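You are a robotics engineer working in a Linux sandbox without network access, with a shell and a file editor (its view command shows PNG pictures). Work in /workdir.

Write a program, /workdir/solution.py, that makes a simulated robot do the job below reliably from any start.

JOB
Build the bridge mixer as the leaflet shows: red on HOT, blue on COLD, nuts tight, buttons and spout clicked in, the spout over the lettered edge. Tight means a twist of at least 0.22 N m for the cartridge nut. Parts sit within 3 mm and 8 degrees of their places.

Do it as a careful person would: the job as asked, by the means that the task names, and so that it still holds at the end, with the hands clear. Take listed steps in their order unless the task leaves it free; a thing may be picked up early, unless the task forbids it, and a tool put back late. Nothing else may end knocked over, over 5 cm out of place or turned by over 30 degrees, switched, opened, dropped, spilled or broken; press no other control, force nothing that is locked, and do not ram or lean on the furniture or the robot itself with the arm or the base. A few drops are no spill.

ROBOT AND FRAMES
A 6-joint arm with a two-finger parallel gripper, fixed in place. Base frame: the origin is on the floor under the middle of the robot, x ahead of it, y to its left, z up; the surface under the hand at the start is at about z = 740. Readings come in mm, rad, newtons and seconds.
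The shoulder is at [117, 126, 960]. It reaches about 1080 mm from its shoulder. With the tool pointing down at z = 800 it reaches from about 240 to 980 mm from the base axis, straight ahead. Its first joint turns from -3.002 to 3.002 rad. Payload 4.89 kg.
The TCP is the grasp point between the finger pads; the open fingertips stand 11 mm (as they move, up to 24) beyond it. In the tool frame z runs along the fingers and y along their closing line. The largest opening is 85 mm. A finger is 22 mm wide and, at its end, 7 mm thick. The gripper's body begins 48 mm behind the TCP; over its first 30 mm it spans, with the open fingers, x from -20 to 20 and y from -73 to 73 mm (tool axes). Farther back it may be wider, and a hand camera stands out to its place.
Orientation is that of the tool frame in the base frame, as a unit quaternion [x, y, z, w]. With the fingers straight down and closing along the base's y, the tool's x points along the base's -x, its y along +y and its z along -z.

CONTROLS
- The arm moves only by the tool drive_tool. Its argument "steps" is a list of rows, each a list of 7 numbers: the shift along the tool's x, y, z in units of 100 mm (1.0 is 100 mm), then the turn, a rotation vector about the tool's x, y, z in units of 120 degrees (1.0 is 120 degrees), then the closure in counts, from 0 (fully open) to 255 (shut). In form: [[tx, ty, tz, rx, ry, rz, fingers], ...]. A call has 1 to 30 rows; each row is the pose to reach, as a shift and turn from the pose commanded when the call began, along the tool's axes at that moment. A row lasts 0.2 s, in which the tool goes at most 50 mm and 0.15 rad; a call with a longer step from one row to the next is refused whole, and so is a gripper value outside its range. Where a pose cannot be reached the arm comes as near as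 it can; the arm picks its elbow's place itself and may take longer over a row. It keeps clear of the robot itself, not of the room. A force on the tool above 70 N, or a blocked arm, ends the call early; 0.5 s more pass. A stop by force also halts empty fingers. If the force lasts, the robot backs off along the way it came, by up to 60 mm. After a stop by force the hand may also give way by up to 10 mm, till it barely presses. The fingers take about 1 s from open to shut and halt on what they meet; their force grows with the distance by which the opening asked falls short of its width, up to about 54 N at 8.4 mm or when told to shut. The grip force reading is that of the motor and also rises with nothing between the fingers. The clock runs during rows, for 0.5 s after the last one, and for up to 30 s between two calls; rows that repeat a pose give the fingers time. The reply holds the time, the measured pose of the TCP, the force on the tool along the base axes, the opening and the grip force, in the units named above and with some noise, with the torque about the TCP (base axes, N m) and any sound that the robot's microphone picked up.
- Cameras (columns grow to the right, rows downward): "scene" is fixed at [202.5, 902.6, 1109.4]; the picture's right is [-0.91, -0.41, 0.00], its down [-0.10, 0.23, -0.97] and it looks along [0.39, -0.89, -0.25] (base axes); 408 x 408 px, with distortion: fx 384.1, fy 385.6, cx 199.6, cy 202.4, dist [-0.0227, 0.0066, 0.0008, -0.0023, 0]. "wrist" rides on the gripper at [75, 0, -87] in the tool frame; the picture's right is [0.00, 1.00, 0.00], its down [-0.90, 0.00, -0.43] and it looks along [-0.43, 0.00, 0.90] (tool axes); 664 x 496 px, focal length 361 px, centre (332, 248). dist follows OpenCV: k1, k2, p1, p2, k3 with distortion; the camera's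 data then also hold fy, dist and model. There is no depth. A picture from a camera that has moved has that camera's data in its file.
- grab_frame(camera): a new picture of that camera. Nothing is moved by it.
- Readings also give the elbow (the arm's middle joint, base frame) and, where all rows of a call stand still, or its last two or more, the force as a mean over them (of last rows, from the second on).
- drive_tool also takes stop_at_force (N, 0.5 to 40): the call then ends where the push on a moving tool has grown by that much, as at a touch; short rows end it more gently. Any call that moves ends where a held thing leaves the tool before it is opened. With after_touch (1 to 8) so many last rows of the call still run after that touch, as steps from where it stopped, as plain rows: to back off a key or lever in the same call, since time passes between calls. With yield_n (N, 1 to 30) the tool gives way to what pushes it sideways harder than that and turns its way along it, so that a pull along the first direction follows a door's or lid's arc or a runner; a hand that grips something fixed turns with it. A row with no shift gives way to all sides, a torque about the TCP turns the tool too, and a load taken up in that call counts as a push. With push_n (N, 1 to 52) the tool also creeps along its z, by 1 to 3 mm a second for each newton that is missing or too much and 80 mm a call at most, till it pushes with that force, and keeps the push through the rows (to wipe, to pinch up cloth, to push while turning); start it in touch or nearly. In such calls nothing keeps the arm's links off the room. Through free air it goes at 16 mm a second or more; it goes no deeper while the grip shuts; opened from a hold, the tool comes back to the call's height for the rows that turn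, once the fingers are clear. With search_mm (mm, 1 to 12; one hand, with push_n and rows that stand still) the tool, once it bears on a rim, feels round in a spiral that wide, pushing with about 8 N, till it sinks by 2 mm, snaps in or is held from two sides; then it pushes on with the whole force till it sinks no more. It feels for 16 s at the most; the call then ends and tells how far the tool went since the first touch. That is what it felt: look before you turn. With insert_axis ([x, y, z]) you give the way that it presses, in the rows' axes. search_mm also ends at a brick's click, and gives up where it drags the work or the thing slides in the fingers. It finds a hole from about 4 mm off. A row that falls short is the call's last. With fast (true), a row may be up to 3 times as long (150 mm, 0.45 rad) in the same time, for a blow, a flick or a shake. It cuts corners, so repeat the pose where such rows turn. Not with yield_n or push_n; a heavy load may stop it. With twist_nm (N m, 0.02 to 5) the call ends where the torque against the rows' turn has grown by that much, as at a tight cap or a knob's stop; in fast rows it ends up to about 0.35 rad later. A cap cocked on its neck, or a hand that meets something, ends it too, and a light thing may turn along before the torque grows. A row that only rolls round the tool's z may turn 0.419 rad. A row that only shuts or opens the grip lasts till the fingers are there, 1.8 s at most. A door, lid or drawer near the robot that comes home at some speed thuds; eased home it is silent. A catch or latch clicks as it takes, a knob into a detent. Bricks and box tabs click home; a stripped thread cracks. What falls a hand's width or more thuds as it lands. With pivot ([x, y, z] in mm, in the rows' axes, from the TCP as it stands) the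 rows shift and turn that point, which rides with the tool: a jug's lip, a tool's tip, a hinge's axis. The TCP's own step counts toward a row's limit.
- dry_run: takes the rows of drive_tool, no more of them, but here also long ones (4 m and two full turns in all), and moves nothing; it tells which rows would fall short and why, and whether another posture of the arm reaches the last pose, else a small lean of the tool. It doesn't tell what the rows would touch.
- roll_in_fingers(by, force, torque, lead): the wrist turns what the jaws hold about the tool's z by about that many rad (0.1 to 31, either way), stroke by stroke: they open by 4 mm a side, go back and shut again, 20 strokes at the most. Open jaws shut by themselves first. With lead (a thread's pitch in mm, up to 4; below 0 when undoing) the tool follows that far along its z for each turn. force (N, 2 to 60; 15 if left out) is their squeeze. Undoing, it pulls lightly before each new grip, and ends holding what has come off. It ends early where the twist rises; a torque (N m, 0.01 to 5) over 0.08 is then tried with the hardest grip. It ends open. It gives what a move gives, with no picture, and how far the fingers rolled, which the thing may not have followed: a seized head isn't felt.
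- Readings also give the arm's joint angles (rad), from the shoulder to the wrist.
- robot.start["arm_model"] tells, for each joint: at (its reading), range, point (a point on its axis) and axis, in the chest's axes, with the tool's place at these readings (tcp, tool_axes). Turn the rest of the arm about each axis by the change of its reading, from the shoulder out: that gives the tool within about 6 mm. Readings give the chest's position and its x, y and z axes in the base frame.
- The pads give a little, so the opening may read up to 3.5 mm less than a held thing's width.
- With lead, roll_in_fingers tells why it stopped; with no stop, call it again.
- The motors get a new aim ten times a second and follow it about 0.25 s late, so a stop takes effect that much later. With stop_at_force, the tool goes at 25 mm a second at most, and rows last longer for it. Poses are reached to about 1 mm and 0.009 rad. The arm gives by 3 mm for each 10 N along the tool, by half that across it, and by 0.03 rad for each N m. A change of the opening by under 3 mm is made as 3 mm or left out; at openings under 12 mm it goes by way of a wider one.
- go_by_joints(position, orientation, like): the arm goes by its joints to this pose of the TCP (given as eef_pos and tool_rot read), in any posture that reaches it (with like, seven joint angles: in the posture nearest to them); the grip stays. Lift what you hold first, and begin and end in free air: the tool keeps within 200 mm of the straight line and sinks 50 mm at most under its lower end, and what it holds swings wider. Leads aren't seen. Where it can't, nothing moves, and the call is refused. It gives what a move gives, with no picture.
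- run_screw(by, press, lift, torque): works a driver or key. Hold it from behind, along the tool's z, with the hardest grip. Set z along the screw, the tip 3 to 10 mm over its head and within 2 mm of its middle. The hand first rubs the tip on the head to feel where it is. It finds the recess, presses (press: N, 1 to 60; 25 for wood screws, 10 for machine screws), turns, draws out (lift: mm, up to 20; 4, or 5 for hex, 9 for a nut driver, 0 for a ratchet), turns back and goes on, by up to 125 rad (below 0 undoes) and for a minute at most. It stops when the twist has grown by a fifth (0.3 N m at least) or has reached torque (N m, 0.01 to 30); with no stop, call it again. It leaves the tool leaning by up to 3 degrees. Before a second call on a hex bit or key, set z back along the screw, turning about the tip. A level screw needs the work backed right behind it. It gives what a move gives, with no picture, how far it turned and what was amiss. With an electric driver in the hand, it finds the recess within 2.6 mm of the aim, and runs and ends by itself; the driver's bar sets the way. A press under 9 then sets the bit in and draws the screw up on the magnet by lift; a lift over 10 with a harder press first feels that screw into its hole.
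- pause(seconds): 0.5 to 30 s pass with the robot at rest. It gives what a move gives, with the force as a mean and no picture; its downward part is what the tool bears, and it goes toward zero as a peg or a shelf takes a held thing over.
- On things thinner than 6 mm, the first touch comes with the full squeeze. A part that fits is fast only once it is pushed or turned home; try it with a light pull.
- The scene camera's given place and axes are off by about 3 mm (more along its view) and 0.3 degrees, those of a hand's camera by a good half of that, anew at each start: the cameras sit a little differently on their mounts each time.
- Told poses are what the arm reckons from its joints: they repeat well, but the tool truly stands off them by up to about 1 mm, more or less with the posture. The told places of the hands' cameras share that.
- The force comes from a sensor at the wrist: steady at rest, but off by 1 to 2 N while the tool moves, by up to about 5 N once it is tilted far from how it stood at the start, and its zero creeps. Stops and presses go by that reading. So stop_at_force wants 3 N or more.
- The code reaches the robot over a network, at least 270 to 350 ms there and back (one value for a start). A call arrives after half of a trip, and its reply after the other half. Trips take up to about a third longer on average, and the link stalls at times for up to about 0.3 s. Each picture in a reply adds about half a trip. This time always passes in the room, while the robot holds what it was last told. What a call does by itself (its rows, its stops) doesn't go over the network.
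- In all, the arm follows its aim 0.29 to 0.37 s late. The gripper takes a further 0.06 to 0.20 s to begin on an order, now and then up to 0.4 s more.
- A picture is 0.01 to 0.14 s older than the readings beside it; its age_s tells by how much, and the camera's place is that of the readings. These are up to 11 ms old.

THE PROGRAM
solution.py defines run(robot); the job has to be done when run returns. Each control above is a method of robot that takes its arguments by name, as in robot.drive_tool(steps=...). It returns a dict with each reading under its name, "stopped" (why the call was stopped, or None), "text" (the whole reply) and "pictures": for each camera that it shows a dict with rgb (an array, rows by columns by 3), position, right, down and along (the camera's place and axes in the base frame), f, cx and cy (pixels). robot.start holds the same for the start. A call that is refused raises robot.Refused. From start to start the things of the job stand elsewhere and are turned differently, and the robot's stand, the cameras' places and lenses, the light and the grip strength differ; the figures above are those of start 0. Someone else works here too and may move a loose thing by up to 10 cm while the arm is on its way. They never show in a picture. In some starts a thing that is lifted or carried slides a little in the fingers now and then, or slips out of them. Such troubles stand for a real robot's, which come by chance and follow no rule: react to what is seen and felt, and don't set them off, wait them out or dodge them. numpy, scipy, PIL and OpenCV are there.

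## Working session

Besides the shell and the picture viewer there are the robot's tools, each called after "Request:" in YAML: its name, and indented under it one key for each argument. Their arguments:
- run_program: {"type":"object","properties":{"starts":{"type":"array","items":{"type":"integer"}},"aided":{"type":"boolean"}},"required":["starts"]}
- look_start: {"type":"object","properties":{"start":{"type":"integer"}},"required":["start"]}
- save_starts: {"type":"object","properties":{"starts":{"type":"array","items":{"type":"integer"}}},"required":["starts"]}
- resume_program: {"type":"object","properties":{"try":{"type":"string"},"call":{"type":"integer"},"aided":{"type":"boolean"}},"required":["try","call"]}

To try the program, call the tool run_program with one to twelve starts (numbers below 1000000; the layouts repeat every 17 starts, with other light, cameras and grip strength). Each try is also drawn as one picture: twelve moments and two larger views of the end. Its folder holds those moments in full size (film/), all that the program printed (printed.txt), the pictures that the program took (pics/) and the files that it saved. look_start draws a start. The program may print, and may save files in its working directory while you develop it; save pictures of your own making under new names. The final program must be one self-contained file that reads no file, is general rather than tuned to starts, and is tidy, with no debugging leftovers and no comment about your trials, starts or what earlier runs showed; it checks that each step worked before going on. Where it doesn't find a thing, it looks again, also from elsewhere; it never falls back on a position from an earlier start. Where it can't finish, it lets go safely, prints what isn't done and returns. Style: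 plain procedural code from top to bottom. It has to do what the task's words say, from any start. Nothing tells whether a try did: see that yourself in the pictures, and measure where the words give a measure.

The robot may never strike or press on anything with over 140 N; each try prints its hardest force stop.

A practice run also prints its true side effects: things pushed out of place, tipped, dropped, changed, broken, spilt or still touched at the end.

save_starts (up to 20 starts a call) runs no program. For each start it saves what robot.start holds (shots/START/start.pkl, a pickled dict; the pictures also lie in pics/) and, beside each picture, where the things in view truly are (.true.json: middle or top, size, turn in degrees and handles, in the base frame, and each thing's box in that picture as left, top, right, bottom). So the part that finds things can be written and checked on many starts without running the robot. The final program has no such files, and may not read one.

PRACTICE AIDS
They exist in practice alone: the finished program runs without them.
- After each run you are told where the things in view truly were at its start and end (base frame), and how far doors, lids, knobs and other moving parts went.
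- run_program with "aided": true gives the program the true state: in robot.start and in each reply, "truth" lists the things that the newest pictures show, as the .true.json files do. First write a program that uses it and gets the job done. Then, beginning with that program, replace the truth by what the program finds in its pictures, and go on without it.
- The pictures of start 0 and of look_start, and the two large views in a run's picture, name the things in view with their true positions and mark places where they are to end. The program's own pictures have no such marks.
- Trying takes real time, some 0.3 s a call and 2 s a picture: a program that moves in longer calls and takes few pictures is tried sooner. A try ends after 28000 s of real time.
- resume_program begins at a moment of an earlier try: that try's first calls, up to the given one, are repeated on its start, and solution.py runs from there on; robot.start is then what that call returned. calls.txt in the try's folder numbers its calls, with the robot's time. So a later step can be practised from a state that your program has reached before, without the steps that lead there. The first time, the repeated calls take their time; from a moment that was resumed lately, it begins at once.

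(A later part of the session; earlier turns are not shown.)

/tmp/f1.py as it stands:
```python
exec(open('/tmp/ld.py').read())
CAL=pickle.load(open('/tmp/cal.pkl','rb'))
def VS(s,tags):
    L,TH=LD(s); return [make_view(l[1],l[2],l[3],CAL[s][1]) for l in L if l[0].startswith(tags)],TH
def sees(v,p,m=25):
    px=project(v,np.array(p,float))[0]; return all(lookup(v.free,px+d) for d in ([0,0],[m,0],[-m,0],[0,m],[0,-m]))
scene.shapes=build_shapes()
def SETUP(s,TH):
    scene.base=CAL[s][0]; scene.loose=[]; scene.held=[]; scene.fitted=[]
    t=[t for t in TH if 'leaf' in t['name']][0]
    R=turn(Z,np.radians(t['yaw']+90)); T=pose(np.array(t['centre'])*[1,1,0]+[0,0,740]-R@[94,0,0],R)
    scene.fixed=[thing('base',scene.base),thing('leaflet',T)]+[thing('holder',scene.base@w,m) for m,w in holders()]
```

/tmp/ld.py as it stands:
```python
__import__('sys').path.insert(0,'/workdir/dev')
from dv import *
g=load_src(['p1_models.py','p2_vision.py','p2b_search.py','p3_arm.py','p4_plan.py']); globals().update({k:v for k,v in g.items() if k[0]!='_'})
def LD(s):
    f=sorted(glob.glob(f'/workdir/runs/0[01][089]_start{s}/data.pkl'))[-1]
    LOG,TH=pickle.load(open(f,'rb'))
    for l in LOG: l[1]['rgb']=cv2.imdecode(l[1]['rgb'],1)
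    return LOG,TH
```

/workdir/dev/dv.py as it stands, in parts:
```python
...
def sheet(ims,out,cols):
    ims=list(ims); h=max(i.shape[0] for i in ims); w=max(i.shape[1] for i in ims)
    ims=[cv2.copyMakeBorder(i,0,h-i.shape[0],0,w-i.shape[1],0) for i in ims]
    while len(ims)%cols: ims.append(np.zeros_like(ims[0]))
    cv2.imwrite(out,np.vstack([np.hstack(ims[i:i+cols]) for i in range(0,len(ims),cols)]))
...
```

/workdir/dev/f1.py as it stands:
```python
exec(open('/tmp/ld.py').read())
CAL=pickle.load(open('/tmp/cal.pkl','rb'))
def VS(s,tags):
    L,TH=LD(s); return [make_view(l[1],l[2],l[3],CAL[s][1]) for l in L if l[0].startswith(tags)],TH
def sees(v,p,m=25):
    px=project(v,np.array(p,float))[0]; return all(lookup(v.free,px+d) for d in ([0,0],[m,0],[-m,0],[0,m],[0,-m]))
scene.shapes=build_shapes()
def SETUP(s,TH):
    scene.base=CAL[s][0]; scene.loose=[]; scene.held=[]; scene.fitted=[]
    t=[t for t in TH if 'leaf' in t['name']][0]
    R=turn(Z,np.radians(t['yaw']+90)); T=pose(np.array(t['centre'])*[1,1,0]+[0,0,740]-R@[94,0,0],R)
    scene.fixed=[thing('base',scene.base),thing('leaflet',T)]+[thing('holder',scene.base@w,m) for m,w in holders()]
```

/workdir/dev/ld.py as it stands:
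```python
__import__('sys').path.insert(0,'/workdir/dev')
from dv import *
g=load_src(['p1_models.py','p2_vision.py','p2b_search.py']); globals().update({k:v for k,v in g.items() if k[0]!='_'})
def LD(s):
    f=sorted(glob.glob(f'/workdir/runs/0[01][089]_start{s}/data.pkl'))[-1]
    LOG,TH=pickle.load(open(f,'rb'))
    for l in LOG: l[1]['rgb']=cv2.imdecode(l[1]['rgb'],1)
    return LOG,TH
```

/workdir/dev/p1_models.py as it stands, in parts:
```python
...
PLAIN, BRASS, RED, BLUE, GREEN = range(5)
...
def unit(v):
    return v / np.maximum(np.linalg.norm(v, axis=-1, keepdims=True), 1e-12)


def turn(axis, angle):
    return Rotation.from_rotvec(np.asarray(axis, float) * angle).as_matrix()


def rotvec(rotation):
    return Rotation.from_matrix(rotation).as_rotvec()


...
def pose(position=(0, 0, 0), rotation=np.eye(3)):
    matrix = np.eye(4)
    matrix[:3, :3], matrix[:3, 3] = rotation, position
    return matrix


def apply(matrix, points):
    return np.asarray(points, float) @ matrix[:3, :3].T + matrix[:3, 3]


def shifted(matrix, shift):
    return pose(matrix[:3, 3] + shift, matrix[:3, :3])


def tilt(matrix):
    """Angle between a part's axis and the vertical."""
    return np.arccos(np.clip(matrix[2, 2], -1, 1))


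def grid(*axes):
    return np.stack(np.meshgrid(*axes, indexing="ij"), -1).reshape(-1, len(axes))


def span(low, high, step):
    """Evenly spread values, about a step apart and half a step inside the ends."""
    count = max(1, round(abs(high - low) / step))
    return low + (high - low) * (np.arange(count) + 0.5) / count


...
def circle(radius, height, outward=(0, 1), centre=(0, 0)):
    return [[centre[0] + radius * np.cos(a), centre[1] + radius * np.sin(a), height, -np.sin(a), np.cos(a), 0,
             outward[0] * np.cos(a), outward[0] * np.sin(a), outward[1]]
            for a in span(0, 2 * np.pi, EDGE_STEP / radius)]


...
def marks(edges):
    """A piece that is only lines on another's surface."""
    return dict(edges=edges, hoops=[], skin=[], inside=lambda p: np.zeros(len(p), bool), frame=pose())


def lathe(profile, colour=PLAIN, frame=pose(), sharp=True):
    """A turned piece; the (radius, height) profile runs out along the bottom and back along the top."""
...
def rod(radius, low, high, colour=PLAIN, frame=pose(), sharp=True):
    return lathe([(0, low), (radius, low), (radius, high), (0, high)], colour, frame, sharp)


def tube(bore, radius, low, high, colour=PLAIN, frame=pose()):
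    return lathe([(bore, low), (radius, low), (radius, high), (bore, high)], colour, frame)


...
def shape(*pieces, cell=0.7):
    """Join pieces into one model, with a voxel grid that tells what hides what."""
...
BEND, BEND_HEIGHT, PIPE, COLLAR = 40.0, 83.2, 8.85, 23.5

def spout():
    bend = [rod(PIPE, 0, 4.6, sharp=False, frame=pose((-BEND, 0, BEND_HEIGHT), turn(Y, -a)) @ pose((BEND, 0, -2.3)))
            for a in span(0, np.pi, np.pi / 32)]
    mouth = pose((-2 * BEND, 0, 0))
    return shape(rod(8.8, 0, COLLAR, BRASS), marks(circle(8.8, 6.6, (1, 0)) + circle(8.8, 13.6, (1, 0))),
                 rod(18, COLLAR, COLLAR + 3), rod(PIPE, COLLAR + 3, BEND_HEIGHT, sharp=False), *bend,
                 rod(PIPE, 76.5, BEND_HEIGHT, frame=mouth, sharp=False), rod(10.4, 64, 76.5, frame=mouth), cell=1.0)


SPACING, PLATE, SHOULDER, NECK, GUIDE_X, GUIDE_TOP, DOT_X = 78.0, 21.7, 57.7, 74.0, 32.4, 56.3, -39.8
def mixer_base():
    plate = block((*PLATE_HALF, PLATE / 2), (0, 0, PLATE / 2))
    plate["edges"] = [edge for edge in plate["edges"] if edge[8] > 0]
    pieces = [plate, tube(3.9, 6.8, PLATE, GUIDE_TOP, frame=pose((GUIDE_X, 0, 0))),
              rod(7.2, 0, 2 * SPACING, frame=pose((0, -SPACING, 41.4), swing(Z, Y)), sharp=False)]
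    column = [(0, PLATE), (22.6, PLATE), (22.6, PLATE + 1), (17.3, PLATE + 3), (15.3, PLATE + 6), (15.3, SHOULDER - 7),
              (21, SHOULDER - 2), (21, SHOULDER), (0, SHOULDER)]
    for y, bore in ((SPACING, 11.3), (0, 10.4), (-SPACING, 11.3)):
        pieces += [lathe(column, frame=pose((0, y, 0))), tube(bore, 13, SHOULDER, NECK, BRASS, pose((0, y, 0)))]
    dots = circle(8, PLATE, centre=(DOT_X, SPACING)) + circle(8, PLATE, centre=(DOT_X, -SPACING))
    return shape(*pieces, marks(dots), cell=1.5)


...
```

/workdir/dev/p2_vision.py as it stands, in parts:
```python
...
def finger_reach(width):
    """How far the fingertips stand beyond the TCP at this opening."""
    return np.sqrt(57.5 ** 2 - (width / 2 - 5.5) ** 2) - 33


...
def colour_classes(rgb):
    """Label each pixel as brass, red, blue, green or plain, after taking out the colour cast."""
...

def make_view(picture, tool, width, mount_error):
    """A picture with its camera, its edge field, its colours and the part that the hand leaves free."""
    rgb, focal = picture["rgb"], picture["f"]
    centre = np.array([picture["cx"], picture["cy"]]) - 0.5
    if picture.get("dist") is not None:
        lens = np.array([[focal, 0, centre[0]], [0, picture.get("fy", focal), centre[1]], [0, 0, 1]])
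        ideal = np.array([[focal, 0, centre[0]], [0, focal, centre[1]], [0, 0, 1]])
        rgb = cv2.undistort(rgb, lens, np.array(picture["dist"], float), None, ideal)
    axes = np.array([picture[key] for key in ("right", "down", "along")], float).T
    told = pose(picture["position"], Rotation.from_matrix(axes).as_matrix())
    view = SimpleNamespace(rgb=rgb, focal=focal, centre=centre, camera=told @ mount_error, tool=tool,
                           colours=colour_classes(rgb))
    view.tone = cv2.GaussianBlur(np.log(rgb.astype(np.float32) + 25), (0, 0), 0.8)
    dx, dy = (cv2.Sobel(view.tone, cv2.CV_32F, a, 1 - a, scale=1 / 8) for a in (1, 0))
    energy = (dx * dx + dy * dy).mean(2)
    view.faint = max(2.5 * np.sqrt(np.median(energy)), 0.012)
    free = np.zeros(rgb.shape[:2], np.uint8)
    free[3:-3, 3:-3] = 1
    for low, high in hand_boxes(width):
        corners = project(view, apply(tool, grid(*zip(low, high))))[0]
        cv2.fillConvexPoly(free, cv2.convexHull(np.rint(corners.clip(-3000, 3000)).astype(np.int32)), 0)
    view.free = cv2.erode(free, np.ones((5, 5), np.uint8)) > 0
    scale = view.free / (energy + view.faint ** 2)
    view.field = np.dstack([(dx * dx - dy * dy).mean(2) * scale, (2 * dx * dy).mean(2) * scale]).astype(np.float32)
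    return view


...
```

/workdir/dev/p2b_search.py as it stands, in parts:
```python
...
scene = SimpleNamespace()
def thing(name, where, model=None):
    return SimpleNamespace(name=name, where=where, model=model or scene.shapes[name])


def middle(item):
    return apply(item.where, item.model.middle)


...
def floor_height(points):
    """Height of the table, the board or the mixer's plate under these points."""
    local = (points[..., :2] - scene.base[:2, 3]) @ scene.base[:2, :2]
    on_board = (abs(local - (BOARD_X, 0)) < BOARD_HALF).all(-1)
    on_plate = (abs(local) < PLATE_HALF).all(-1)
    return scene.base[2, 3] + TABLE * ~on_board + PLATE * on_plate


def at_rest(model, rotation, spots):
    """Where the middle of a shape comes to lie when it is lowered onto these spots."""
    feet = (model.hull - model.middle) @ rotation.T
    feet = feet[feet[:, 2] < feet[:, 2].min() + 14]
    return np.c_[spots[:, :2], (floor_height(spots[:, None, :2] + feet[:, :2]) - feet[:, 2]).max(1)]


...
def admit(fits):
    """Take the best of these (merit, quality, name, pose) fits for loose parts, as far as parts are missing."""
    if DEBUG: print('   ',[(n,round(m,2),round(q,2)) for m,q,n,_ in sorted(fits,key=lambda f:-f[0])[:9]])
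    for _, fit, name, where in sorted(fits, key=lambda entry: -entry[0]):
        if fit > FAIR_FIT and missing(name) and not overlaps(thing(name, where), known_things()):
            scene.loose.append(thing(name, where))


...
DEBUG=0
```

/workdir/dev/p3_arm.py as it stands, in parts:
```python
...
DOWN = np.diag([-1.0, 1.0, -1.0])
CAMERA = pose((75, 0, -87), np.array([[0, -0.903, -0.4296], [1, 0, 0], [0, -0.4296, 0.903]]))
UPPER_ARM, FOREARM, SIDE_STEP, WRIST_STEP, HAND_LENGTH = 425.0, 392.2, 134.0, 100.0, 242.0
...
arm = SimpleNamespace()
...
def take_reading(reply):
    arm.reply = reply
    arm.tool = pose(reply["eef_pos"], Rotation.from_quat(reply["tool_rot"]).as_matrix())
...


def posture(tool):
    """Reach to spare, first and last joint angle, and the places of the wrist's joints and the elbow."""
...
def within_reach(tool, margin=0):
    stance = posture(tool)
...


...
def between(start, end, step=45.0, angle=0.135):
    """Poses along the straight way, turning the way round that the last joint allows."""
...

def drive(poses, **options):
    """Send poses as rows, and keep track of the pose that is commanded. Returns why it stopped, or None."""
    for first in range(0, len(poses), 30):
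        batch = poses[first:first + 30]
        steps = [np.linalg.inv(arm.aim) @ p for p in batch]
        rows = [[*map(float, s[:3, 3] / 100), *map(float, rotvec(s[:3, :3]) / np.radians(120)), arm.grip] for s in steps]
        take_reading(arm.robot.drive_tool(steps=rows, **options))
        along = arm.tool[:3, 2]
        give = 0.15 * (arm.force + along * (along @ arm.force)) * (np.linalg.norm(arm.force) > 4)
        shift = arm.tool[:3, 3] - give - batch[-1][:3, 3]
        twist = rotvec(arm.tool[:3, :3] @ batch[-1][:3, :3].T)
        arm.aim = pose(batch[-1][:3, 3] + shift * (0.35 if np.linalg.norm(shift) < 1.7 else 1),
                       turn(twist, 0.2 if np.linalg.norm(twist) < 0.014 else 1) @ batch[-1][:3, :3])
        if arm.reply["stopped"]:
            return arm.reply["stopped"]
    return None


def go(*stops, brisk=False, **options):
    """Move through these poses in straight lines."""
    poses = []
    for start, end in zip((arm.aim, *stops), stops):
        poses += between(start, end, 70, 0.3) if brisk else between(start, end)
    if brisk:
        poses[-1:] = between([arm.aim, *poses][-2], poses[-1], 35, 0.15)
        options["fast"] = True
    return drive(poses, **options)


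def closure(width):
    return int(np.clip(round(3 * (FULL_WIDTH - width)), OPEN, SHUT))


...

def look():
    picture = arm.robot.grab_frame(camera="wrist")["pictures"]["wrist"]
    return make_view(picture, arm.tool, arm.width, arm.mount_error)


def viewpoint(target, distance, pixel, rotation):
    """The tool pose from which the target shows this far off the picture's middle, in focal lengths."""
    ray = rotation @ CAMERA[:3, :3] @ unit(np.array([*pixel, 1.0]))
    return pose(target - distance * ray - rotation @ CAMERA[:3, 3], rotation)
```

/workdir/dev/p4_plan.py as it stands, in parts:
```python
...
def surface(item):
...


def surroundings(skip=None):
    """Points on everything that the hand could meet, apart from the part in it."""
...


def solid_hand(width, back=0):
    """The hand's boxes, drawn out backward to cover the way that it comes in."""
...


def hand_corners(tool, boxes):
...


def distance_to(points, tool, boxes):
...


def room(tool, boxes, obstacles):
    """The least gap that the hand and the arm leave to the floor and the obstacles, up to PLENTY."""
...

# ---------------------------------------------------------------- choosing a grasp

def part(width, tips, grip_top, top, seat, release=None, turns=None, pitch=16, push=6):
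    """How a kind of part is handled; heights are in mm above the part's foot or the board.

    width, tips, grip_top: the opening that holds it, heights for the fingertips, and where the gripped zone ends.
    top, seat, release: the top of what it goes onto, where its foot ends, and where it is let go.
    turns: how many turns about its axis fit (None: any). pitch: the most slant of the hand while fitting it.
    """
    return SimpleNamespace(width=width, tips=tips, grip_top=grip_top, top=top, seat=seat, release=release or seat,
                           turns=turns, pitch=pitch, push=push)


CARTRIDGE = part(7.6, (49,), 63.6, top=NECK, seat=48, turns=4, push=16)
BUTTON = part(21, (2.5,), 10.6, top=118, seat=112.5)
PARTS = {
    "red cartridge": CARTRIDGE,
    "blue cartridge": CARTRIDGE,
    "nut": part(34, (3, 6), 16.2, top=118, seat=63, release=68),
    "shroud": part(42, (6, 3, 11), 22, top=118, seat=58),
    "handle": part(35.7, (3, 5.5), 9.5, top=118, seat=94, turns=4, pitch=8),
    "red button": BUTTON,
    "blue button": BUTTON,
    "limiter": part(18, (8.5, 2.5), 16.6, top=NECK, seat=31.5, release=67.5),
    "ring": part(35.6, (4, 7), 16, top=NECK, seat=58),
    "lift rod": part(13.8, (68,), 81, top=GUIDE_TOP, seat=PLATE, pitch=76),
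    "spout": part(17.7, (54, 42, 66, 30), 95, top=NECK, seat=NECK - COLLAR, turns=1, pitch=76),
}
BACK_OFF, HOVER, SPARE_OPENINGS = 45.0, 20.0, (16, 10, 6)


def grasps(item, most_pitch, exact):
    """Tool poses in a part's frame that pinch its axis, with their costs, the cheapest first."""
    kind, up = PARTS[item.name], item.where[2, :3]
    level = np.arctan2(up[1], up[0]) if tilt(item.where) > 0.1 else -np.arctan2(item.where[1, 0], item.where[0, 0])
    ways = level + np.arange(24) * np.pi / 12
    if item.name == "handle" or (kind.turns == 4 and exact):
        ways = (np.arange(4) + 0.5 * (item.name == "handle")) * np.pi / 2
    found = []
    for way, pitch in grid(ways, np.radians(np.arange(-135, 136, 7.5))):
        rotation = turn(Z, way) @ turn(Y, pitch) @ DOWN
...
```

```bash
cd /workdir; python3 - <<'E'
import re
p=open('dev/p3_arm.py').read()
a=p.index('def drive('); b=p.index('def closure(')
p=p[:a]+'''def drive(poses, **options):
    """Send poses as rows, and keep track of the pose that is commanded. Returns why it stopped, or None."""
    for first in range(0, len(poses), 30):
        batch = poses[first:first + 30]
        steps = [np.linalg.inv(arm.aim) @ p for p in batch]
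        rows = [[*map(float, s[:3, 3] / 100), *map(float, rotvec(s[:3, :3]) / np.radians(120)), arm.grip] for s in steps]
        take_reading(arm.robot.drive_tool(steps=rows, **options))
        note_reply(options)
        along = arm.tool[:3, 2]
        eased = shifted(arm.tool, -0.15 * (arm.force + along * (along @ arm.force)) * (np.linalg.norm(arm.force) > 5))
        shift, twist = apart(eased, batch[-1])
        arm.aim = eased if arm.reply["stopped"] or "push_n" in options or shift > 2.5 or twist > 0.02 else batch[-1]
        if arm.reply["stopped"]:
            return arm.reply["stopped"]
    return None


def go(*stops, brisk=False, **options):
    """Move through these poses in straight lines. Returns why it stopped, or None."""
    poses = []
    for start, end in zip((arm.aim, *stops), stops):
        leg = between(start, end, 70, 0.3) if brisk else between(start, end)
        if brisk:
            leg[-1:] = between([start, *leg][-2], end, 35, 0.15)
        poses += leg + [end] * (len(leg) > 1)
    return drive(poses, **options, **({"fast": True} if brisk else {}))


'''+p[b:]
a=p.index('def look('); b=p.index('def viewpoint(')
p=p[:a]+'''def look():
    """Take a picture with the hand at rest in free air, which also tells just where the hand has settled."""
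    picture = arm.robot.grab_frame(camera="wrist")["pictures"]["wrist"]
    arm.aim = arm.tool = told_camera(picture) @ np.linalg.inv(CAMERA)
    for item in scene.held:
        item.where = arm.tool @ item.in_hand
    note_picture(picture)
    return make_view(picture, arm.tool, arm.width, arm.mount_error)


def backed(tool, distance):
    return shifted(tool, -distance * tool[:3, 2])


'''+p[b:]
p=p.replace("CAMERA = pose((75, 0, -87), np.array([[0, -0.903, -0.4296], [1, 0, 0], [0, -0.4296, 0.903]]))","CAMERA = pose((75, 0, -87), turn(Y, -0.4437) @ turn(Z, np.pi / 2))")
open('dev/p3_arm.py','w').write(p)

p=open('dev/p1_models.py').read()
p=p.replace('''def grid(*axes):''','''def apart(a, b):
    """Distance and angle between two poses."""
    return np.linalg.norm(a[:3, 3] - b[:3, 3]), np.linalg.norm(rotvec(a[:3, :3].T @ b[:3, :3]))


def grid(*axes):''')
p=p.replace('''def spout():
    bend = [rod(PIPE, 0, 4.6, sharp=False, frame=pose((-BEND, 0, BEND_HEIGHT), turn(Y, -a)) @ pose((BEND, 0, -2.3)))
            for a in span(0, np.pi, np.pi / 32)]
''','''def on_bend(angle):
    """The frame of the spout's pipe at this angle round its bend."""
    return pose((-BEND, 0, BEND_HEIGHT), turn(Y, -angle)) @ pose(BEND * X)


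def spout():
    bend = [rod(PIPE, 0, 4.6, sharp=False, frame=on_bend(a) @ pose(-2.3 * Z)) for a in span(0, np.pi, np.pi / 32)]
''')
p=p.replace('''    column = [(0, PLATE), (22.6, PLATE), (22.6, PLATE + 1), (17.3, PLATE + 3), (15.3, PLATE + 6), (15.3, SHOULDER - 7),
              (21, SHOULDER - 2), (21, SHOULDER), (0, SHOULDER)]
    for y, bore in ((SPACING, 11.3), (0, 10.4), (-SPACING, 11.3)):
        pieces += [lathe(column, frame=pose((0, y, 0))), tube(bore, 13, SHOULDER, NECK, BRASS, pose((0, y, 0)))]
''','''    column = [(22.6, PLATE), (22.6, PLATE + 1), (17.3, PLATE + 3), (15.3, PLATE + 6), (15.3, SHOULDER - 7),
              (21, SHOULDER - 2), (21, SHOULDER)]
    for y, bore in ((SPACING, 11.3), (0, 10.4), (-SPACING, 11.3)):
        pieces += [lathe([(bore, PLATE), *column, (bore, SHOULDER)], frame=pose(y * Y)),
                   tube(bore, 13, SHOULDER, NECK, BRASS, pose(y * Y))]
''')
p=p.replace("    return shape(*pieces, marks(dots), cell=1.5)","    return shape(*pieces, marks(dots), cell=1.5)")
open('dev/p1_models.py','w').write(p)

p=open('dev/p2_vision.py').read()
p=p.replace('''    axes = np.array([picture[key] for key in ("right", "down", "along")], float).T
    told = pose(picture["position"], Rotation.from_matrix(axes).as_matrix())
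    view = SimpleNamespace(rgb=rgb, focal=focal, centre=centre, camera=told @ mount_error, tool=tool,
                           colours=colour_classes(rgb))
''','''    view = SimpleNamespace(rgb=rgb, focal=focal, centre=centre, camera=told_camera(picture) @ mount_error,
                           colours=colour_classes(rgb))
''')
p=p.replace('''def make_view(''','''def told_camera(picture):
    axes = np.array([picture[key] for key in ("right", "down", "along")], float).T
    return pose(picture["position"], Rotation.from_matrix(axes).as_matrix())


def make_view(''')
open('dev/p2_vision.py','w').write(p)

p=open('dev/p2b_search.py').read()
p=p.replace("    if DEBUG: print('   ',[(n,round(m,2),round(q,2)) for m,q,n,_ in sorted(fits,key=lambda f:-f[0])[:9]])\n","").replace("DEBUG=0","\n\n")
open('dev/p2b_search.py','w').write(p.rstrip()+"\n\n\n")

p=open('dev/p4_plan.py').read()
a=p.index('# ---------------------------------------------------------------- choosing a grasp')
p=p[:a]+'''# ---------------------------------------------------------------- choosing a grasp

def hold(width, tips, end, flats=None, frame=pose()):
    """A stretch of a part that can be pinched.

    It has a width, heights for the fingertips, a height at which it ends and, if it is not round, the turn of its flats.
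    """
    return SimpleNamespace(width=width, tips=tips, end=end, flats=flats, frame=frame)


def part(*holds, top, seat, release=None, turns=24, pitch=16, push=6):
    """How a kind of part is handled. The first hold serves to fit it, the others only to move it.

    top, seat, release: heights over the board of what it goes onto, of its foot in the end, and when it is let go.
    turns: in how many turns about its axis it fits. pitch: the most slant of the hand to that axis, in degrees.
    push: the force at which lowering it stops.
    """
    return SimpleNamespace(holds=holds, top=top, seat=seat, release=release or seat, turns=turns, pitch=pitch, push=push)


STEM_TOP = 118.0
CARTRIDGE = part(hold(8, (49,), 63.6, flats=0), hold(14.6, (31,), 45.5), top=NECK, seat=48, turns=4, push=20)
BUTTON = part(hold(21, (2.5,), 10.6), top=STEM_TOP, seat=112.5, push=12)
PARTS = {
    "red cartridge": CARTRIDGE,
    "blue cartridge": CARTRIDGE,
    "nut": part(hold(34, (3, 6), 16.2), top=STEM_TOP, seat=63, release=67.5),
    "shroud": part(hold(42, (6, 3, 11), 22), top=STEM_TOP, seat=58),
    "handle": part(hold(36, (3, 5.5), 9.5, flats=np.pi / 4), hold(58, (3, 5.5), 9.5, flats=0),
                   top=STEM_TOP, seat=94, turns=4, pitch=8),
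    "red button": BUTTON,
    "blue button": BUTTON,
    "limiter": part(hold(18, (8.5, 2.5), 16.6), top=NECK, seat=31.5, release=67.5),
    "ring": part(hold(35.6, (4, 7), 16), top=NECK, seat=58),
    "lift rod": part(hold(13.8, (68,), 81), top=GUIDE_TOP, seat=PLATE, pitch=76),
    "spout": part(hold(17.7, (54, 42, 66, 30), 95), hold(20.8, (59,), 76.5, frame=pose(-2 * BEND * X)),
                  *(hold(19.5, (-11,), 11, frame=on_bend(a) @ pose(-0.9 * X)) for a in np.radians([45, 90, 135])),
                  top=NECK, seat=NECK - COLLAR, turns=1, pitch=76, push=15),
}
BACK_OFF, HOVER, SPARE_OPENINGS = 45.0, 20.0, (16, 10, 6)


def grasps(item, direct):
    """Ways to pinch a part, the cheapest first: each has a tool pose in the part's frame, a width and a cost."""
    kind, found = PARTS[item.name], []
    for number, stretch in enumerate(kind.holds[:1] if direct else kind.holds):
        up = (item.where @ stretch.frame)[2, :3]
        level = np.arctan2(up[1], up[0]) if up[2] < 0.995 else -np.arctan2(item.where[1, 0], item.where[0, 0])
        ways = level + np.arange(24) * np.pi / 12 if stretch.flats is None else stretch.flats + np.arange(4) * np.pi / 2
        for way, pitch in grid(ways, np.radians(np.arange(-135, 136, 7.5))):
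            if abs(pitch) > np.radians(kind.pitch if direct else 135) or abs(up @ (-np.sin(way), np.cos(way), 0)) > 0.65:
                continue
            about = turn(Z, way)
            rotation = about @ turn(Y, pitch) @ DOWN
            lean = np.arccos(np.clip(-up @ rotation[:, 2], -1, 1))
            for (rank, low), past in product(enumerate(stretch.tips), (11, 8.5, 6.5)):
                across, height = past - 11 * abs(np.cos(pitch)), low + 11 * abs(np.sin(pitch))
                if lean < 1.15 and max(low, height - across * min(abs(np.tan(pitch)), 10)) < stretch.end - 3.5:
                    tip = about @ (-np.copysign(across, pitch), 0, height)
                    cost = ((5 if direct else 2) * abs(pitch) + 2 * lean + 3 * abs(up @ rotation[:, 1])
                            + 0.7 * rank + (11 - past) / 2 + min(number, 1))
                    tool = stretch.frame @ pose(tip - finger_reach(stretch.width) * rotation[:, 2], rotation)
                    found.append(SimpleNamespace(tool=tool, width=stretch.width, cost=cost))
    return sorted(found, key=lambda grasp: grasp.cost)


def pick_cost(item, grasp, obstacles, margin):
    """How awkward a grasp is to take, and the opening to come in with; None if it cannot be taken."""
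    tool = item.where @ grasp.tool
    if not all(within_reach(near, 2) for near in (tool, shifted(tool, 35 * Z), backed(tool, BACK_OFF))):
        return None
    shut, skin = room(tool, solid_hand(grasp.width), obstacles), surface(item)
    if shut < margin or distance_to(skin, tool, solid_hand(grasp.width + 3.6)) <= 0:
        return None
    for spare in SPARE_OPENINGS:
        boxes = solid_hand(grasp.width + spare, BACK_OFF)
        gap_left = min(room(tool, boxes, obstacles), 2 * distance_to(skin, tool, boxes))
        if gap_left > margin:
            return 8 / gap_left + 3 / shut + (16 - spare) / 5 + abs(posture(tool).roll) / 6, grasp.width + spare
    return None


def placing(grasp, goals, obstacles, margin, limit=np.inf):
    """The best of the (cost, pose) goals at which the hand can let the part go: (cost, pose), or None."""
    best = None
    for cost, goal in goals:
        tool = goal @ grasp.tool
        cost += abs(posture(tool).roll) / 6
        if cost + 0.5 > limit or not all(within_reach(near, 8) for near in (tool, shifted(tool, 80 * Z), backed(tool, BACK_OFF))):
            continue
        gap_left = room(tool, solid_hand(grasp.width + 1), obstacles)
        if gap_left > margin:
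            gap_left = min(room(tool, solid_hand(grasp.width + 10, BACK_OFF), obstacles),
                           room(shifted(tool, 25 * Z), solid_hand(grasp.width), obstacles))
        if gap_left > margin and cost + 8 / gap_left < limit:
            best, limit = (cost + 8 / gap_left, goal), cost + 8 / gap_left - 0.3
    return best


def seats(item, socket):
    """The poses in which a part may be let go at its socket, as goals."""
    kind = PARTS[item.name]
    return [(0, socket @ pose(kind.release * Z, turn(Z, 2 * np.pi * k / kind.turns))) for k in range(kind.turns)]


def free_spots(item, obstacles):
    """A few level, roomy spots within easy reach."""
    spots = apply(scene.base, grid(np.arange(-260, 160, 20), np.arange(-320, 321, 20), (0,)))
    spots[:, 2] = floor_height(spots)
    ring = np.array(circle(item.model.radius + 12, 0))[:, :3]
    spots = spots[(floor_height(spots[:, None] + ring) == spots[:, 2:]).all(1) & (spots[:, 2] <= scene.base[2, 3])]
    gaps = obstacles.query(spots + 25 * Z)[0] - item.model.radius
    reach = np.linalg.norm((spots - arm.shoulder)[:, :2], axis=1)
    costs = 100 / gaps.clip(1, 70) + abs(reach - 500) / 120 + np.linalg.norm(spots - middle(item), axis=1) / 400
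    chosen = []
    for spot in spots[np.argsort(costs)]:
        if len(chosen) < 3 and all(np.linalg.norm(spot - other) > 120 for other in chosen):
            chosen.append(spot)
    return chosen


def parking_poses(item, grasp, spots):
    """Poses in which to set a part down so that it is easier to take, as goals: upright, or else lying within reach."""
    way = np.arctan2(-grasp.tool[0, 1], grasp.tool[1, 1])
    if item.name == "spout":
        attitudes = [(0, 96, spin) for spin in (-np.pi / 2, np.pi / 2)]
    else:
        attitudes = [(8, 86 if item.name == "lift rod" else 90, spin) for spin in (-way, np.pi - way)]
        attitudes = [(0, 0, -way)] * (item.name != "lift rod") + attitudes * (tilt(item.where) > 1)
    goals = []
    for (rank, spot), (cost, slant, spin), heading in product(enumerate(spots), attitudes, np.arange(12) * np.pi / 6):
        rotation = turn(Z, heading) @ turn(Y, np.radians(slant)) @ turn(Z, spin)
        outward = rotation[:2, 2] @ unit((spot - arm.shoulder)[:2])
        if (rotation @ grasp.tool[:3, 2])[2] < -0.35:
            place = at_rest(item.model, rotation, spot[None])[0] - rotation @ item.model.middle
            goals.append((cost + 0.5 * rank + 2 * max(outward + 0.3, 0), pose(place, rotation)))
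    return sorted(goals, key=lambda goal: goal[0])


def choose_grasp(item, socket):
    """The best grasp, with its opening and goal: one that serves to fit the part or else to set it down better."""
    obstacles = surroundings(item)
    for margin, direct in product((1.8, 0.3), (True, False)):
        best, least, spots = None, np.inf, [] if direct else free_spots(item, obstacles)
        for grasp in grasps(item, direct):
            taking = grasp.cost + 1.5 < least and pick_cost(item, grasp, obstacles, margin)
            if taking and grasp.cost + taking[0] + 0.5 < least:
                goals = seats(item, socket) if direct else parking_poses(item, grasp, spots)
                leaving = placing(grasp, goals, obstacles, 1.2, least - grasp.cost - taking[0])
                if leaving:
                    best, least = grasp, grasp.cost + taking[0] + leaving[0]
                    best.opening, best.goal, best.direct = taking[1], leaving[1], direct
        if best:
            return best
    return None


'''
open('dev/p4_plan.py','w').write(p)
E
cat > /tmp/pl.py <<'E'
exec(open('/tmp/f1.py').read())
STEPS=[(n,y) for n in ('cartridge','nut','shroud','handle','button') for y in (SPACING,-SPACING)]
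STEPS=[(('red ' if y>0 else 'blue ')+n if n in('cartridge','button') else n,(0,y,0)) for n,y in STEPS]+[('limiter',(0,0,0)),('ring',(0,0,0)),('lift rod',(GUIDE_X,0,0)),('spout',(0,0,0))]
def desc(item,gr):
    T=item.where@gr.tool
    return 'w%d p%d l%d o%d r%.1f'%(gr.width,np.degrees(np.arccos(np.clip(-gr.tool[2,2],-1,1))),np.degrees(np.arccos(np.clip(-T[2,2],-1,1))),gr.opening-gr.width,room(T,solid_hand(gr.opening,45),surroundings(item)))
if __name__=='__main__':
  for s in map(int,sys.argv[1:]):
    L,TH=LD(s); SETUP(s,TH); st=pickle.load(open(f'shots/{s}/start.pkl','rb'))
    arm.shoulder=np.array(st['chest position'],float)+st['arm_model']['point'][0]
    scene.loose=[thing(n,w) for n,w in pickle.load(open(f'/tmp/stock{s}.pkl','rb'))]
    out=[];t0=time.time()
    for n,c in STEPS:
        sock=scene.base@pose(c); item=min([x for x in scene.loose if x.name==n],key=lambda x:np.linalg.norm(middle(x)-sock[:3,3])); txt=''
        for k in range(4):
            p=choose_grasp(item,sock)
            if not p: txt+='NONE'; break
            if p.direct: txt+=desc(item,p); break
            txt+='PARK(%s ->%d) '%(desc(item,p),np.degrees(tilt(p.goal))); item.where=p.goal
        if 'PARK' in txt or 'NONE' in txt or n=='spout' or float(txt.split('r')[-1].split()[0])<2.4: out.append(n+': '+txt)
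        scene.loose=[x for x in scene.loose if x is not item]; item.where=sock@pose(PARTS[n].seat*Z); scene.fitted.append(item)
    print(s,round(time.time()-t0),'; '.join(out),flush=True)
E
export OMP_NUM_THREADS=1 OPENBLAS_NUM_THREADS=1; (python3 /tmp/pl.py 0 1 2 3 4 5 6 7 8 > /tmp/pl_a.txt 2>&1 &) ; python3 /tmp/pl.py 9 10 11 12 13 14 15 16 > /tmp/pl_b.txt 2>&1; sleep 20; cat /tmp/pl_a.txt /tmp/pl_b.txt
```

```text
Traceback (most recent call last):
  File "/tmp/pl.py", line 16, in <module>
    p=choose_grasp(item,sock)
  File "src", line 1040, in choose_grasp
  File "src", line 1021, in parking_poses
TypeError: can't multiply sequence by non-int of type 'numpy.bool'
9 64 spout: NONE
Traceback (most recent call last):
  File "/tmp/pl.py", line 16, in <module>
    p=choose_grasp(item,sock)
  File "src", line 1040, in choose_grasp
  File "src", line 1021, in parking_poses
TypeError: can't multiply sequence by non-int of type 'numpy.bool'
```

```bash
cd /workdir; export OMP_NUM_THREADS=1 OPENBLAS_NUM_THREADS=1; python3 - <<'E'
p=open('dev/p4_plan.py').read()
p=p.replace('''        attitudes = [(8, 86 if item.name == "lift rod" else 90, spin) for spin in (-way, np.pi - way)]
        attitudes = [(0, 0, -way)] * (item.name != "lift rod") + attitudes * (tilt(item.where) > 1)
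''','''        attitudes = [] if item.name == "lift rod" else [(0, 0, -way)]
        if tilt(item.where) > 1:
            attitudes += [(8, 86 if item.name == "lift rod" else 90, spin) for spin in (-way, np.pi - way)]
''')
open('dev/p4_plan.py','w').write(p)
E
cat > /tmp/why.py <<'E'
exec(open('/tmp/pl.py').read().split("if __name__")[0])
from collections import Counter
for a in sys.argv[1:]:
    s,n=a.split(':'); s=int(s)
    L,TH=LD(s); SETUP(s,TH); st=pickle.load(open(f'shots/{s}/start.pkl','rb'))
    arm.shoulder=np.array(st['chest position'],float)+st['arm_model']['point'][0]
    scene.loose=[thing(k,w) for k,w in pickle.load(open(f'/tmp/stock{s}.pkl','rb'))]
    order=[k for k,_ in STEPS]
    scene.loose=[x for x in scene.loose if order.index(x.name)>=order.index(n)]
    item=max([x for x in scene.loose if x.name==n],key=lambda x:tilt(x.where))
    ob=surroundings(item); spots=free_spots(item,ob); C=Counter(); best=[]
    print(a,'item',middle(item).round(),np.degrees(tilt(item.where)).round())
    for G in grasps(item,False):
        gr=G.tool; tool=item.where@gr; w=G.width; skin=surface(item)
        if not all(within_reach(shifted(tool, shift), 2) for shift in (0 * Z, 35 * Z, -BACK_OFF * tool[:3, 2])): C['reach',w]+=1; continue
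        shut=room(tool,solid_hand(w),ob); own=distance_to(skin,tool,solid_hand(w+3.6))
        op=room(tool,solid_hand(w+6,45),ob); own2=distance_to(skin,tool,solid_hand(w+6,45))
        cs=hand_corners(tool,solid_hand(w)); fl=(cs[:,2]-floor_height(cs)).min()
        best.append((round(min(shut,op),1),round(shut,1),round(op,1),round(fl,1),round(own,1),round(own2,1),w,*apply(tool,(0,0,15)).round(),int(np.degrees(np.arccos(np.clip(-tool[2,2],-1,1))))))
        if not pick_cost(item,G,ob,0.3): C['pick',w]+=1; continue
        C['place' if not placing(G,parking_poses(item,G,spots),ob,1.2) else 'ok',w]+=1
    print(C); [print(tuple(map(float,b))) for b in sorted(best)[::-2][:12]]
E
python3 /tmp/why.py 9:spout 12:spout & python3 /tmp/why.py 11:spout > /tmp/w2.txt; wait; cat /tmp/w2.txt
```

```text
9:spout item [1015.  312.  759.] 97.0
Counter({('reach', 17.7): 1514, ('reach', 19.5): 987, ('pick', 19.5): 477, ('reach', 20.8): 258, ('pick', 17.7): 166, ('pick', 20.8): 162})
(0.3, 1.6, 0.3, 1.1, 0.0, 0.0, 17.7, 1052.0, 327.0, 761.0, 41.0)
(0.2, 1.5, 0.2, 1.0, 0.0, 0.0, 17.7, 1052.0, 327.0, 760.0, 37.0)
(0.0, 0.0, 0.0, 9.1, 1.8, 3.0, 20.8, 972.0, 313.0, 772.0, 54.0)
(0.0, 0.0, 0.0, 8.5, 1.8, 2.5, 20.8, 972.0, 313.0, 771.0, 54.0)
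(0.0, 0.0, 0.0, 8.2, 1.1, 2.0, 19.5, 997.0, 259.0, 760.0, 19.0)
(0.0, 0.0, 0.0, 7.6, 1.8, 3.0, 20.8, 971.0, 313.0, 773.0, 37.0)
(0.0, 0.0, 0.0, 7.5, 1.8, 3.0, 20.8, 971.0, 314.0, 772.0, 29.0)
(0.0, 0.0, 0.0, 7.5, 1.8, 3.0, 20.8, 971.0, 313.0, 773.0, 44.0)
(0.0, 0.0, 0.0, 7.5, 0.7, 1.8, 19.5, 997.0, 259.0, 760.0, 26.0)
(0.0, 0.0, 0.0, 6.9, 0.0, 0.0, 20.8, 972.0, 314.0, 769.0, 61.0)
(0.0, 0.0, 0.0, 6.2, 0.7, 1.6, 19.5, 996.0, 259.0, 758.0, 19.0)
(0.0, 0.0, 0.0, 6.1, 1.8, 3.0, 20.8, 971.0, 313.0, 772.0, 52.0)
12:spout item [962. 476. 757.] 97.0
Counter({('reach', 17.7): 1680, ('reach', 19.5): 1138, ('reach', 20.8): 324, ('pick', 19.5): 252, ('pick', 20.8): 86, ('place', 19.5): 33, ('ok', 20.8): 10, ('ok', 19.5): 5})
(11.2, 11.2, 11.5, 10.7, 1.0, 2.1, 19.5, 918.0, 508.0, 763.0, 26.0)
(9.6, 9.6, 9.9, 9.1, 0.6, 1.3, 19.5, 918.0, 508.0, 762.0, 26.0)
(9.3, 9.3, 9.5, 8.8, 0.0, 0.6, 19.5, 918.0, 508.0, 762.0, 34.0)
(8.7, 8.7, 9.0, 8.2, 0.0, 0.2, 19.5, 918.0, 508.0, 762.0, 34.0)
(7.2, 7.7, 7.2, 7.2, 1.4, 2.4, 19.5, 917.0, 509.0, 763.0, 23.0)
(7.2, 7.2, 7.4, 6.7, 0.0, 0.4, 19.5, 918.0, 507.0, 759.0, 26.0)
(6.8, 6.8, 7.1, 6.3, 0.0, 0.0, 19.5, 918.0, 507.0, 760.0, 34.0)
(6.6, 7.1, 6.6, 6.6, 1.4, 2.2, 19.5, 916.0, 509.0, 763.0, 29.0)
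(5.6, 5.6, 5.9, 5.1, 0.7, 1.7, 19.5, 940.0, 528.0, 758.0, 29.0)
(5.5, 5.5, 5.5, 7.9, 0.0, 0.0, 19.5, 918.0, 508.0, 762.0, 41.0)
(5.3, 5.8, 5.3, 5.3, 0.9, 1.8, 19.5, 917.0, 508.0, 761.0, 23.0)
(5.0, 5.5, 5.0, 5.0, 0.6, 1.7, 19.5, 917.0, 508.0, 762.0, 29.0)
11:spout item [1050.  309.  753.] 95.0
Counter({('reach', 17.7): 1698, ('reach', 19.5): 1254, ('reach', 20.8): 372, ('pick', 19.5): 100, ('pick', 20.8): 66, ('pick', 17.7): 54, ('ok', 19.5): 2})
(2.9, 2.9, 3.2, 2.4, 0.7, 1.7, 19.5, 1069.0, 259.0, 756.0, 34.0)
(0.0, 0.0, 0.0, 1.9, 0.0, 0.0, 17.7, 1042.0, 352.0, 762.0, 33.0)
(0.0, 0.0, 0.0, 0.1, 0.0, 0.0, 17.7, 1042.0, 353.0, 760.0, 33.0)
(-0.3, -0.3, -0.1, -0.8, 0.0, 0.0, 17.7, 1040.0, 353.0, 763.0, 37.0)
(-1.2, -1.2, -0.9, -1.7, 0.0, 0.1, 19.5, 1069.0, 259.0, 752.0, 34.0)
(-1.3, 0.0, -1.3, -0.5, 0.0, 0.0, 17.7, 1038.0, 356.0, 760.0, 47.0)
(-1.3, -1.3, -1.1, -1.8, 1.2, 1.8, 17.7, 1050.0, 347.0, 762.0, 37.0)
(-1.5, -1.5, -1.3, -2.0, 0.0, 0.0, 17.7, 1043.0, 354.0, 758.0, 33.0)
(-1.8, -1.3, -1.8, -1.8, 0.6, 1.0, 19.5, 1069.0, 260.0, 756.0, 37.0)
(-1.9, -1.9, -1.9, -2.4, 0.0, 0.0, 19.5, 1069.0, 259.0, 752.0, 42.0)
(-2.1, -2.1, -1.9, -2.6, 0.0, 0.0, 17.7, 1041.0, 354.0, 761.0, 37.0)
(-3.1, -3.1, -2.9, -3.6, 0.3, 0.9, 17.7, 1051.0, 348.0, 760.0, 37.0)
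```

```bash
cd /workdir; export OMP_NUM_THREADS=1 OPENBLAS_NUM_THREADS=1; sed -i 's/(11, 8.5, 6.5)):/(11, 8.5, 6.5, 4)):/; s/for a in np.radians(\[45, 90, 135\]))/for a in np.radians([40, 75, 110, 135, 160]))/' dev/p4_plan.py; python3 /tmp/why.py 9:spout | head -10 & python3 /tmp/why.py 11:spout | head -8 > /tmp/w2.txt; wait; cat /tmp/w2.txt; cat > /tmp/t3.py <<'E'
exec(open('/tmp/f1.py').read())
ims=[]
for s,n in ((9,'swan'),(11,'swan'),(10,'flow'),(14,'flow')):
    L,TH=LD(s)
    for l in L:
        if l[0].startswith('close '+n): ims.append(l[1]['rgb'][:380,:,::-1]); break
sheet(ims,'/tmp/o.png',2)
E
python3 /tmp/t3.py
```

```text
9:spout item [1015.  312.  759.] 97.0
Counter({('reach', 19.5): 2234, ('reach', 17.7): 2020, ('pick', 19.5): 1002, ('reach', 20.8): 344, ('pick', 17.7): 220, ('pick', 20.8): 216, ('place', 19.5): 28})
(4.2, 4.2, 4.2, 4.8, 1.7, 2.7, 19.5, 967.0, 291.0, 770.0, 15.0)
(3.7, 4.2, 3.7, 3.7, 1.8, 2.8, 19.5, 967.0, 291.0, 769.0, 15.0)
(2.5, 3.2, 2.5, 3.6, 0.0, 0.0, 19.5, 985.0, 266.0, 761.0, 41.0)
(2.5, 2.9, 2.5, 2.4, 1.4, 2.6, 19.5, 968.0, 292.0, 768.0, 15.0)
(2.3, 3.6, 2.3, 3.1, 0.0, 0.0, 17.7, 1051.0, 327.0, 762.0, 37.0)
(2.2, 2.2, 2.2, 4.5, 0.0, 0.0, 19.5, 985.0, 266.0, 762.0, 34.0)
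(2.1, 3.4, 2.1, 2.9, 0.0, 0.0, 17.7, 1050.0, 327.0, 762.0, 41.0)
(1.9, 1.9, 1.9, 4.3, 1.7, 2.7, 19.5, 967.0, 292.0, 771.0, 18.0)
11:spout item [1050.  309.  753.] 95.0
Counter({('reach', 19.5): 2672, ('reach', 17.7): 2264, ('reach', 20.8): 496, ('pick', 19.5): 339, ('pick', 20.8): 88, ('pick', 17.7): 72, ('ok', 19.5): 5})
(4.1, 4.1, 4.4, 3.6, 0.4, 0.9, 19.5, 1052.0, 259.0, 757.0, 33.0)
(2.9, 2.9, 3.2, 2.4, 0.7, 1.7, 19.5, 1069.0, 259.0, 756.0, 34.0)
(2.5, 2.5, 2.8, 2.0, 0.0, 0.5, 19.5, 1052.0, 259.0, 756.0, 33.0)
(2.4, 2.4, 2.6, 1.9, 0.0, 0.0, 19.5, 1052.0, 259.0, 756.0, 40.0)
(1.8, 1.8, 2.1, 1.3, 0.0, 0.0, 19.5, 1052.0, 259.0, 755.0, 40.0)
(1.6, 1.6, 1.9, 1.1, 0.0, 0.1, 19.5, 1052.0, 259.0, 755.0, 33.0)
```

View /tmp/o.png

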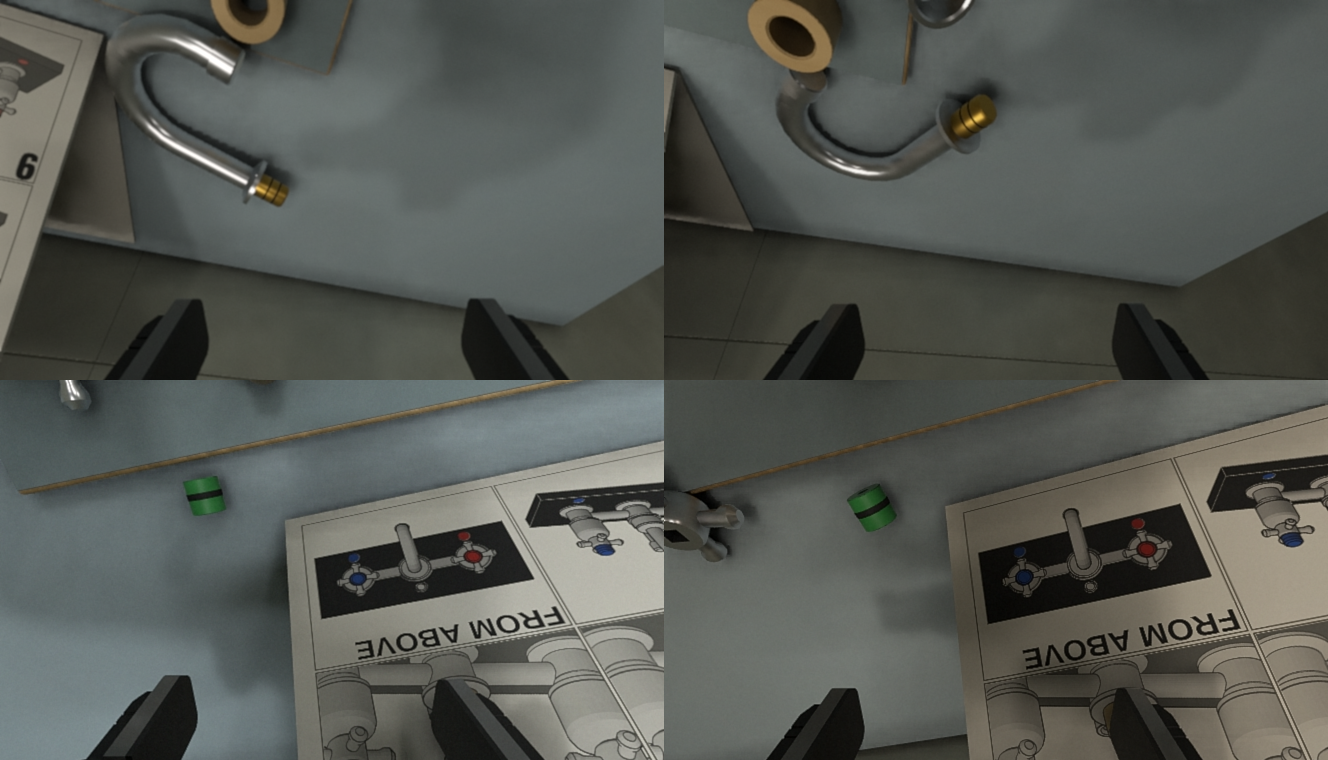

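```bash
cd /workdir; export OMP_NUM_THREADS=1 OPENBLAS_NUM_THREADS=1; python3 - <<'E'
p=open('dev/p4_plan.py').read()
a=p.index('def parking_poses('); b=p.index('def choose_grasp(')
p=p[:a]+'''def parking_poses(item, grasp, spots):
    """Poses in which to set a part down so that it is easier to take, as goals: upright, or else lying within reach."""
    way = np.arctan2(-grasp.tool[0, 1], grasp.tool[1, 1])
    attitudes = [] if item.name in ("spout", "lift rod") else [(0, turn(Z, -way))]
    if tilt(item.where) > 1:
        attitudes += [(8, item.where[:3, :3])]
    if tilt(item.where) > 2:
        attitudes += [(4, turn(Y, np.pi / 2) @ turn(Z, spin)) for spin in (-way, np.pi - way)]
    goals = []
    for (rank, spot), (cost, attitude), heading in product(enumerate(spots), attitudes, np.arange(12) * np.pi / 6):
        rotation = turn(Z, heading) @ attitude
        goal = pose(at_rest(item.model, rotation, spot[None])[0] - rotation @ item.model.middle, rotation)
        sunk = max(spot[2] + 1.5 - hand_corners(goal @ grasp.tool, solid_hand(grasp.width + 1))[:, 2].min(), 0)
        outward = rotation[:2, 2] @ unit((spot - arm.shoulder)[:2])
        if sunk < (6 if cost else 1):
            goals.append((cost + 0.5 * rank + 2 * max(outward + 0.3, 0) + sunk, shifted(goal, sunk * Z)))
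    return sorted(goals, key=lambda goal: goal[0])


'''+p[b:]
open('dev/p4_plan.py','w').write(p)
E
(python3 /tmp/pl.py 0 1 2 3 4 5 6 7 8 > /tmp/pl_a.txt 2>&1 &) ; python3 /tmp/pl.py 9 10 11 12 13 14 15 16 > /tmp/pl_b.txt 2>&1; sleep 20; cat /tmp/pl_a.txt /tmp/pl_b.txt
```

```text
0 63 red cartridge: PARK(w8 p59 l26 o16 r4.4 ->0) w8 p0 l0 o16 r20.0; spout: w17 p45 l38 o16 r6.7
1 55 spout: w17 p7 l4 o16 r20.0
2 66 spout: w17 p45 l38 o16 r5.6
3 67 spout: w17 p52 l36 o16 r7.9
4 58 handle: w36 p0 l1 o6 r2.2; spout: w17 p52 l36 o16 r8.2
5 73 red cartridge: PARK(w14 p67 l17 o16 r4.0 ->0) w8 p0 l0 o16 r20.0; spout: w17 p37 l35 o16 r20.0
9 56 spout: PARK(w19 p96 l15 o16 r4.2 ->97) w17 p52 l44 o16 r4.8
10 30 limiter: PARK(w18 p97 l5 o16 r1.5 ->91) PARK(w18 p97 l5 o16 r6.8 ->91) PARK(w18 p89 l1 o16 r6.1 ->91) PARK(w18 p89 l1 o16 r6.1 ->91) ; spout: w17 p52 l35 o16 r10.1
11 38 handle: NONE; ring: PARK(w35 p29 l15 o16 r12.3 ->0) w35 p0 l0 o16 r9.9; spout: PARK(w19 p125 l33 o16 r5.1 ->94) w17 p59 l34 o16 r4.3
12 68 handle: PARK(w36 p15 l21 o16 r5.5 ->0) w36 p0 l0 o16 r8.4; spout: PARK(w19 p115 l26 o16 r10.7 ->97) w17 p52 l44 o16 r5.1
13 69 spout: PARK(w19 p98 l13 o16 r5.9 ->94) w17 p45 l49 o16 r12.1
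14 64 handle: PARK(w58 p59 l31 o16 r11.0 ->0) w36 p0 l0 o16 r8.4; limiter: PARK(w18 p97 l8 o16 r4.0 ->88) PARK(w18 p59 l28 o16 r4.5 ->0) w18 p0 l0 o16 r10.1; spout: w17 p45 l42 o16 r6.9
15 61 spout: PARK(w17 p97 l9 o16 r6.3 ->87) w17 p45 l42 o16 r11.3
16 38 handle: PARK(w58 p0 l17 o16 r5.1 ->0) w36 p0 l0 o16 r8.4; handle: PARK(w58 p59 l45 o16 r3.6 ->0) w36 p0 l0 o16 r8.4; spout: PARK(w17 p75 l21 o16 r4.7 ->90) w17 p45 l45 o16 r8.0
```

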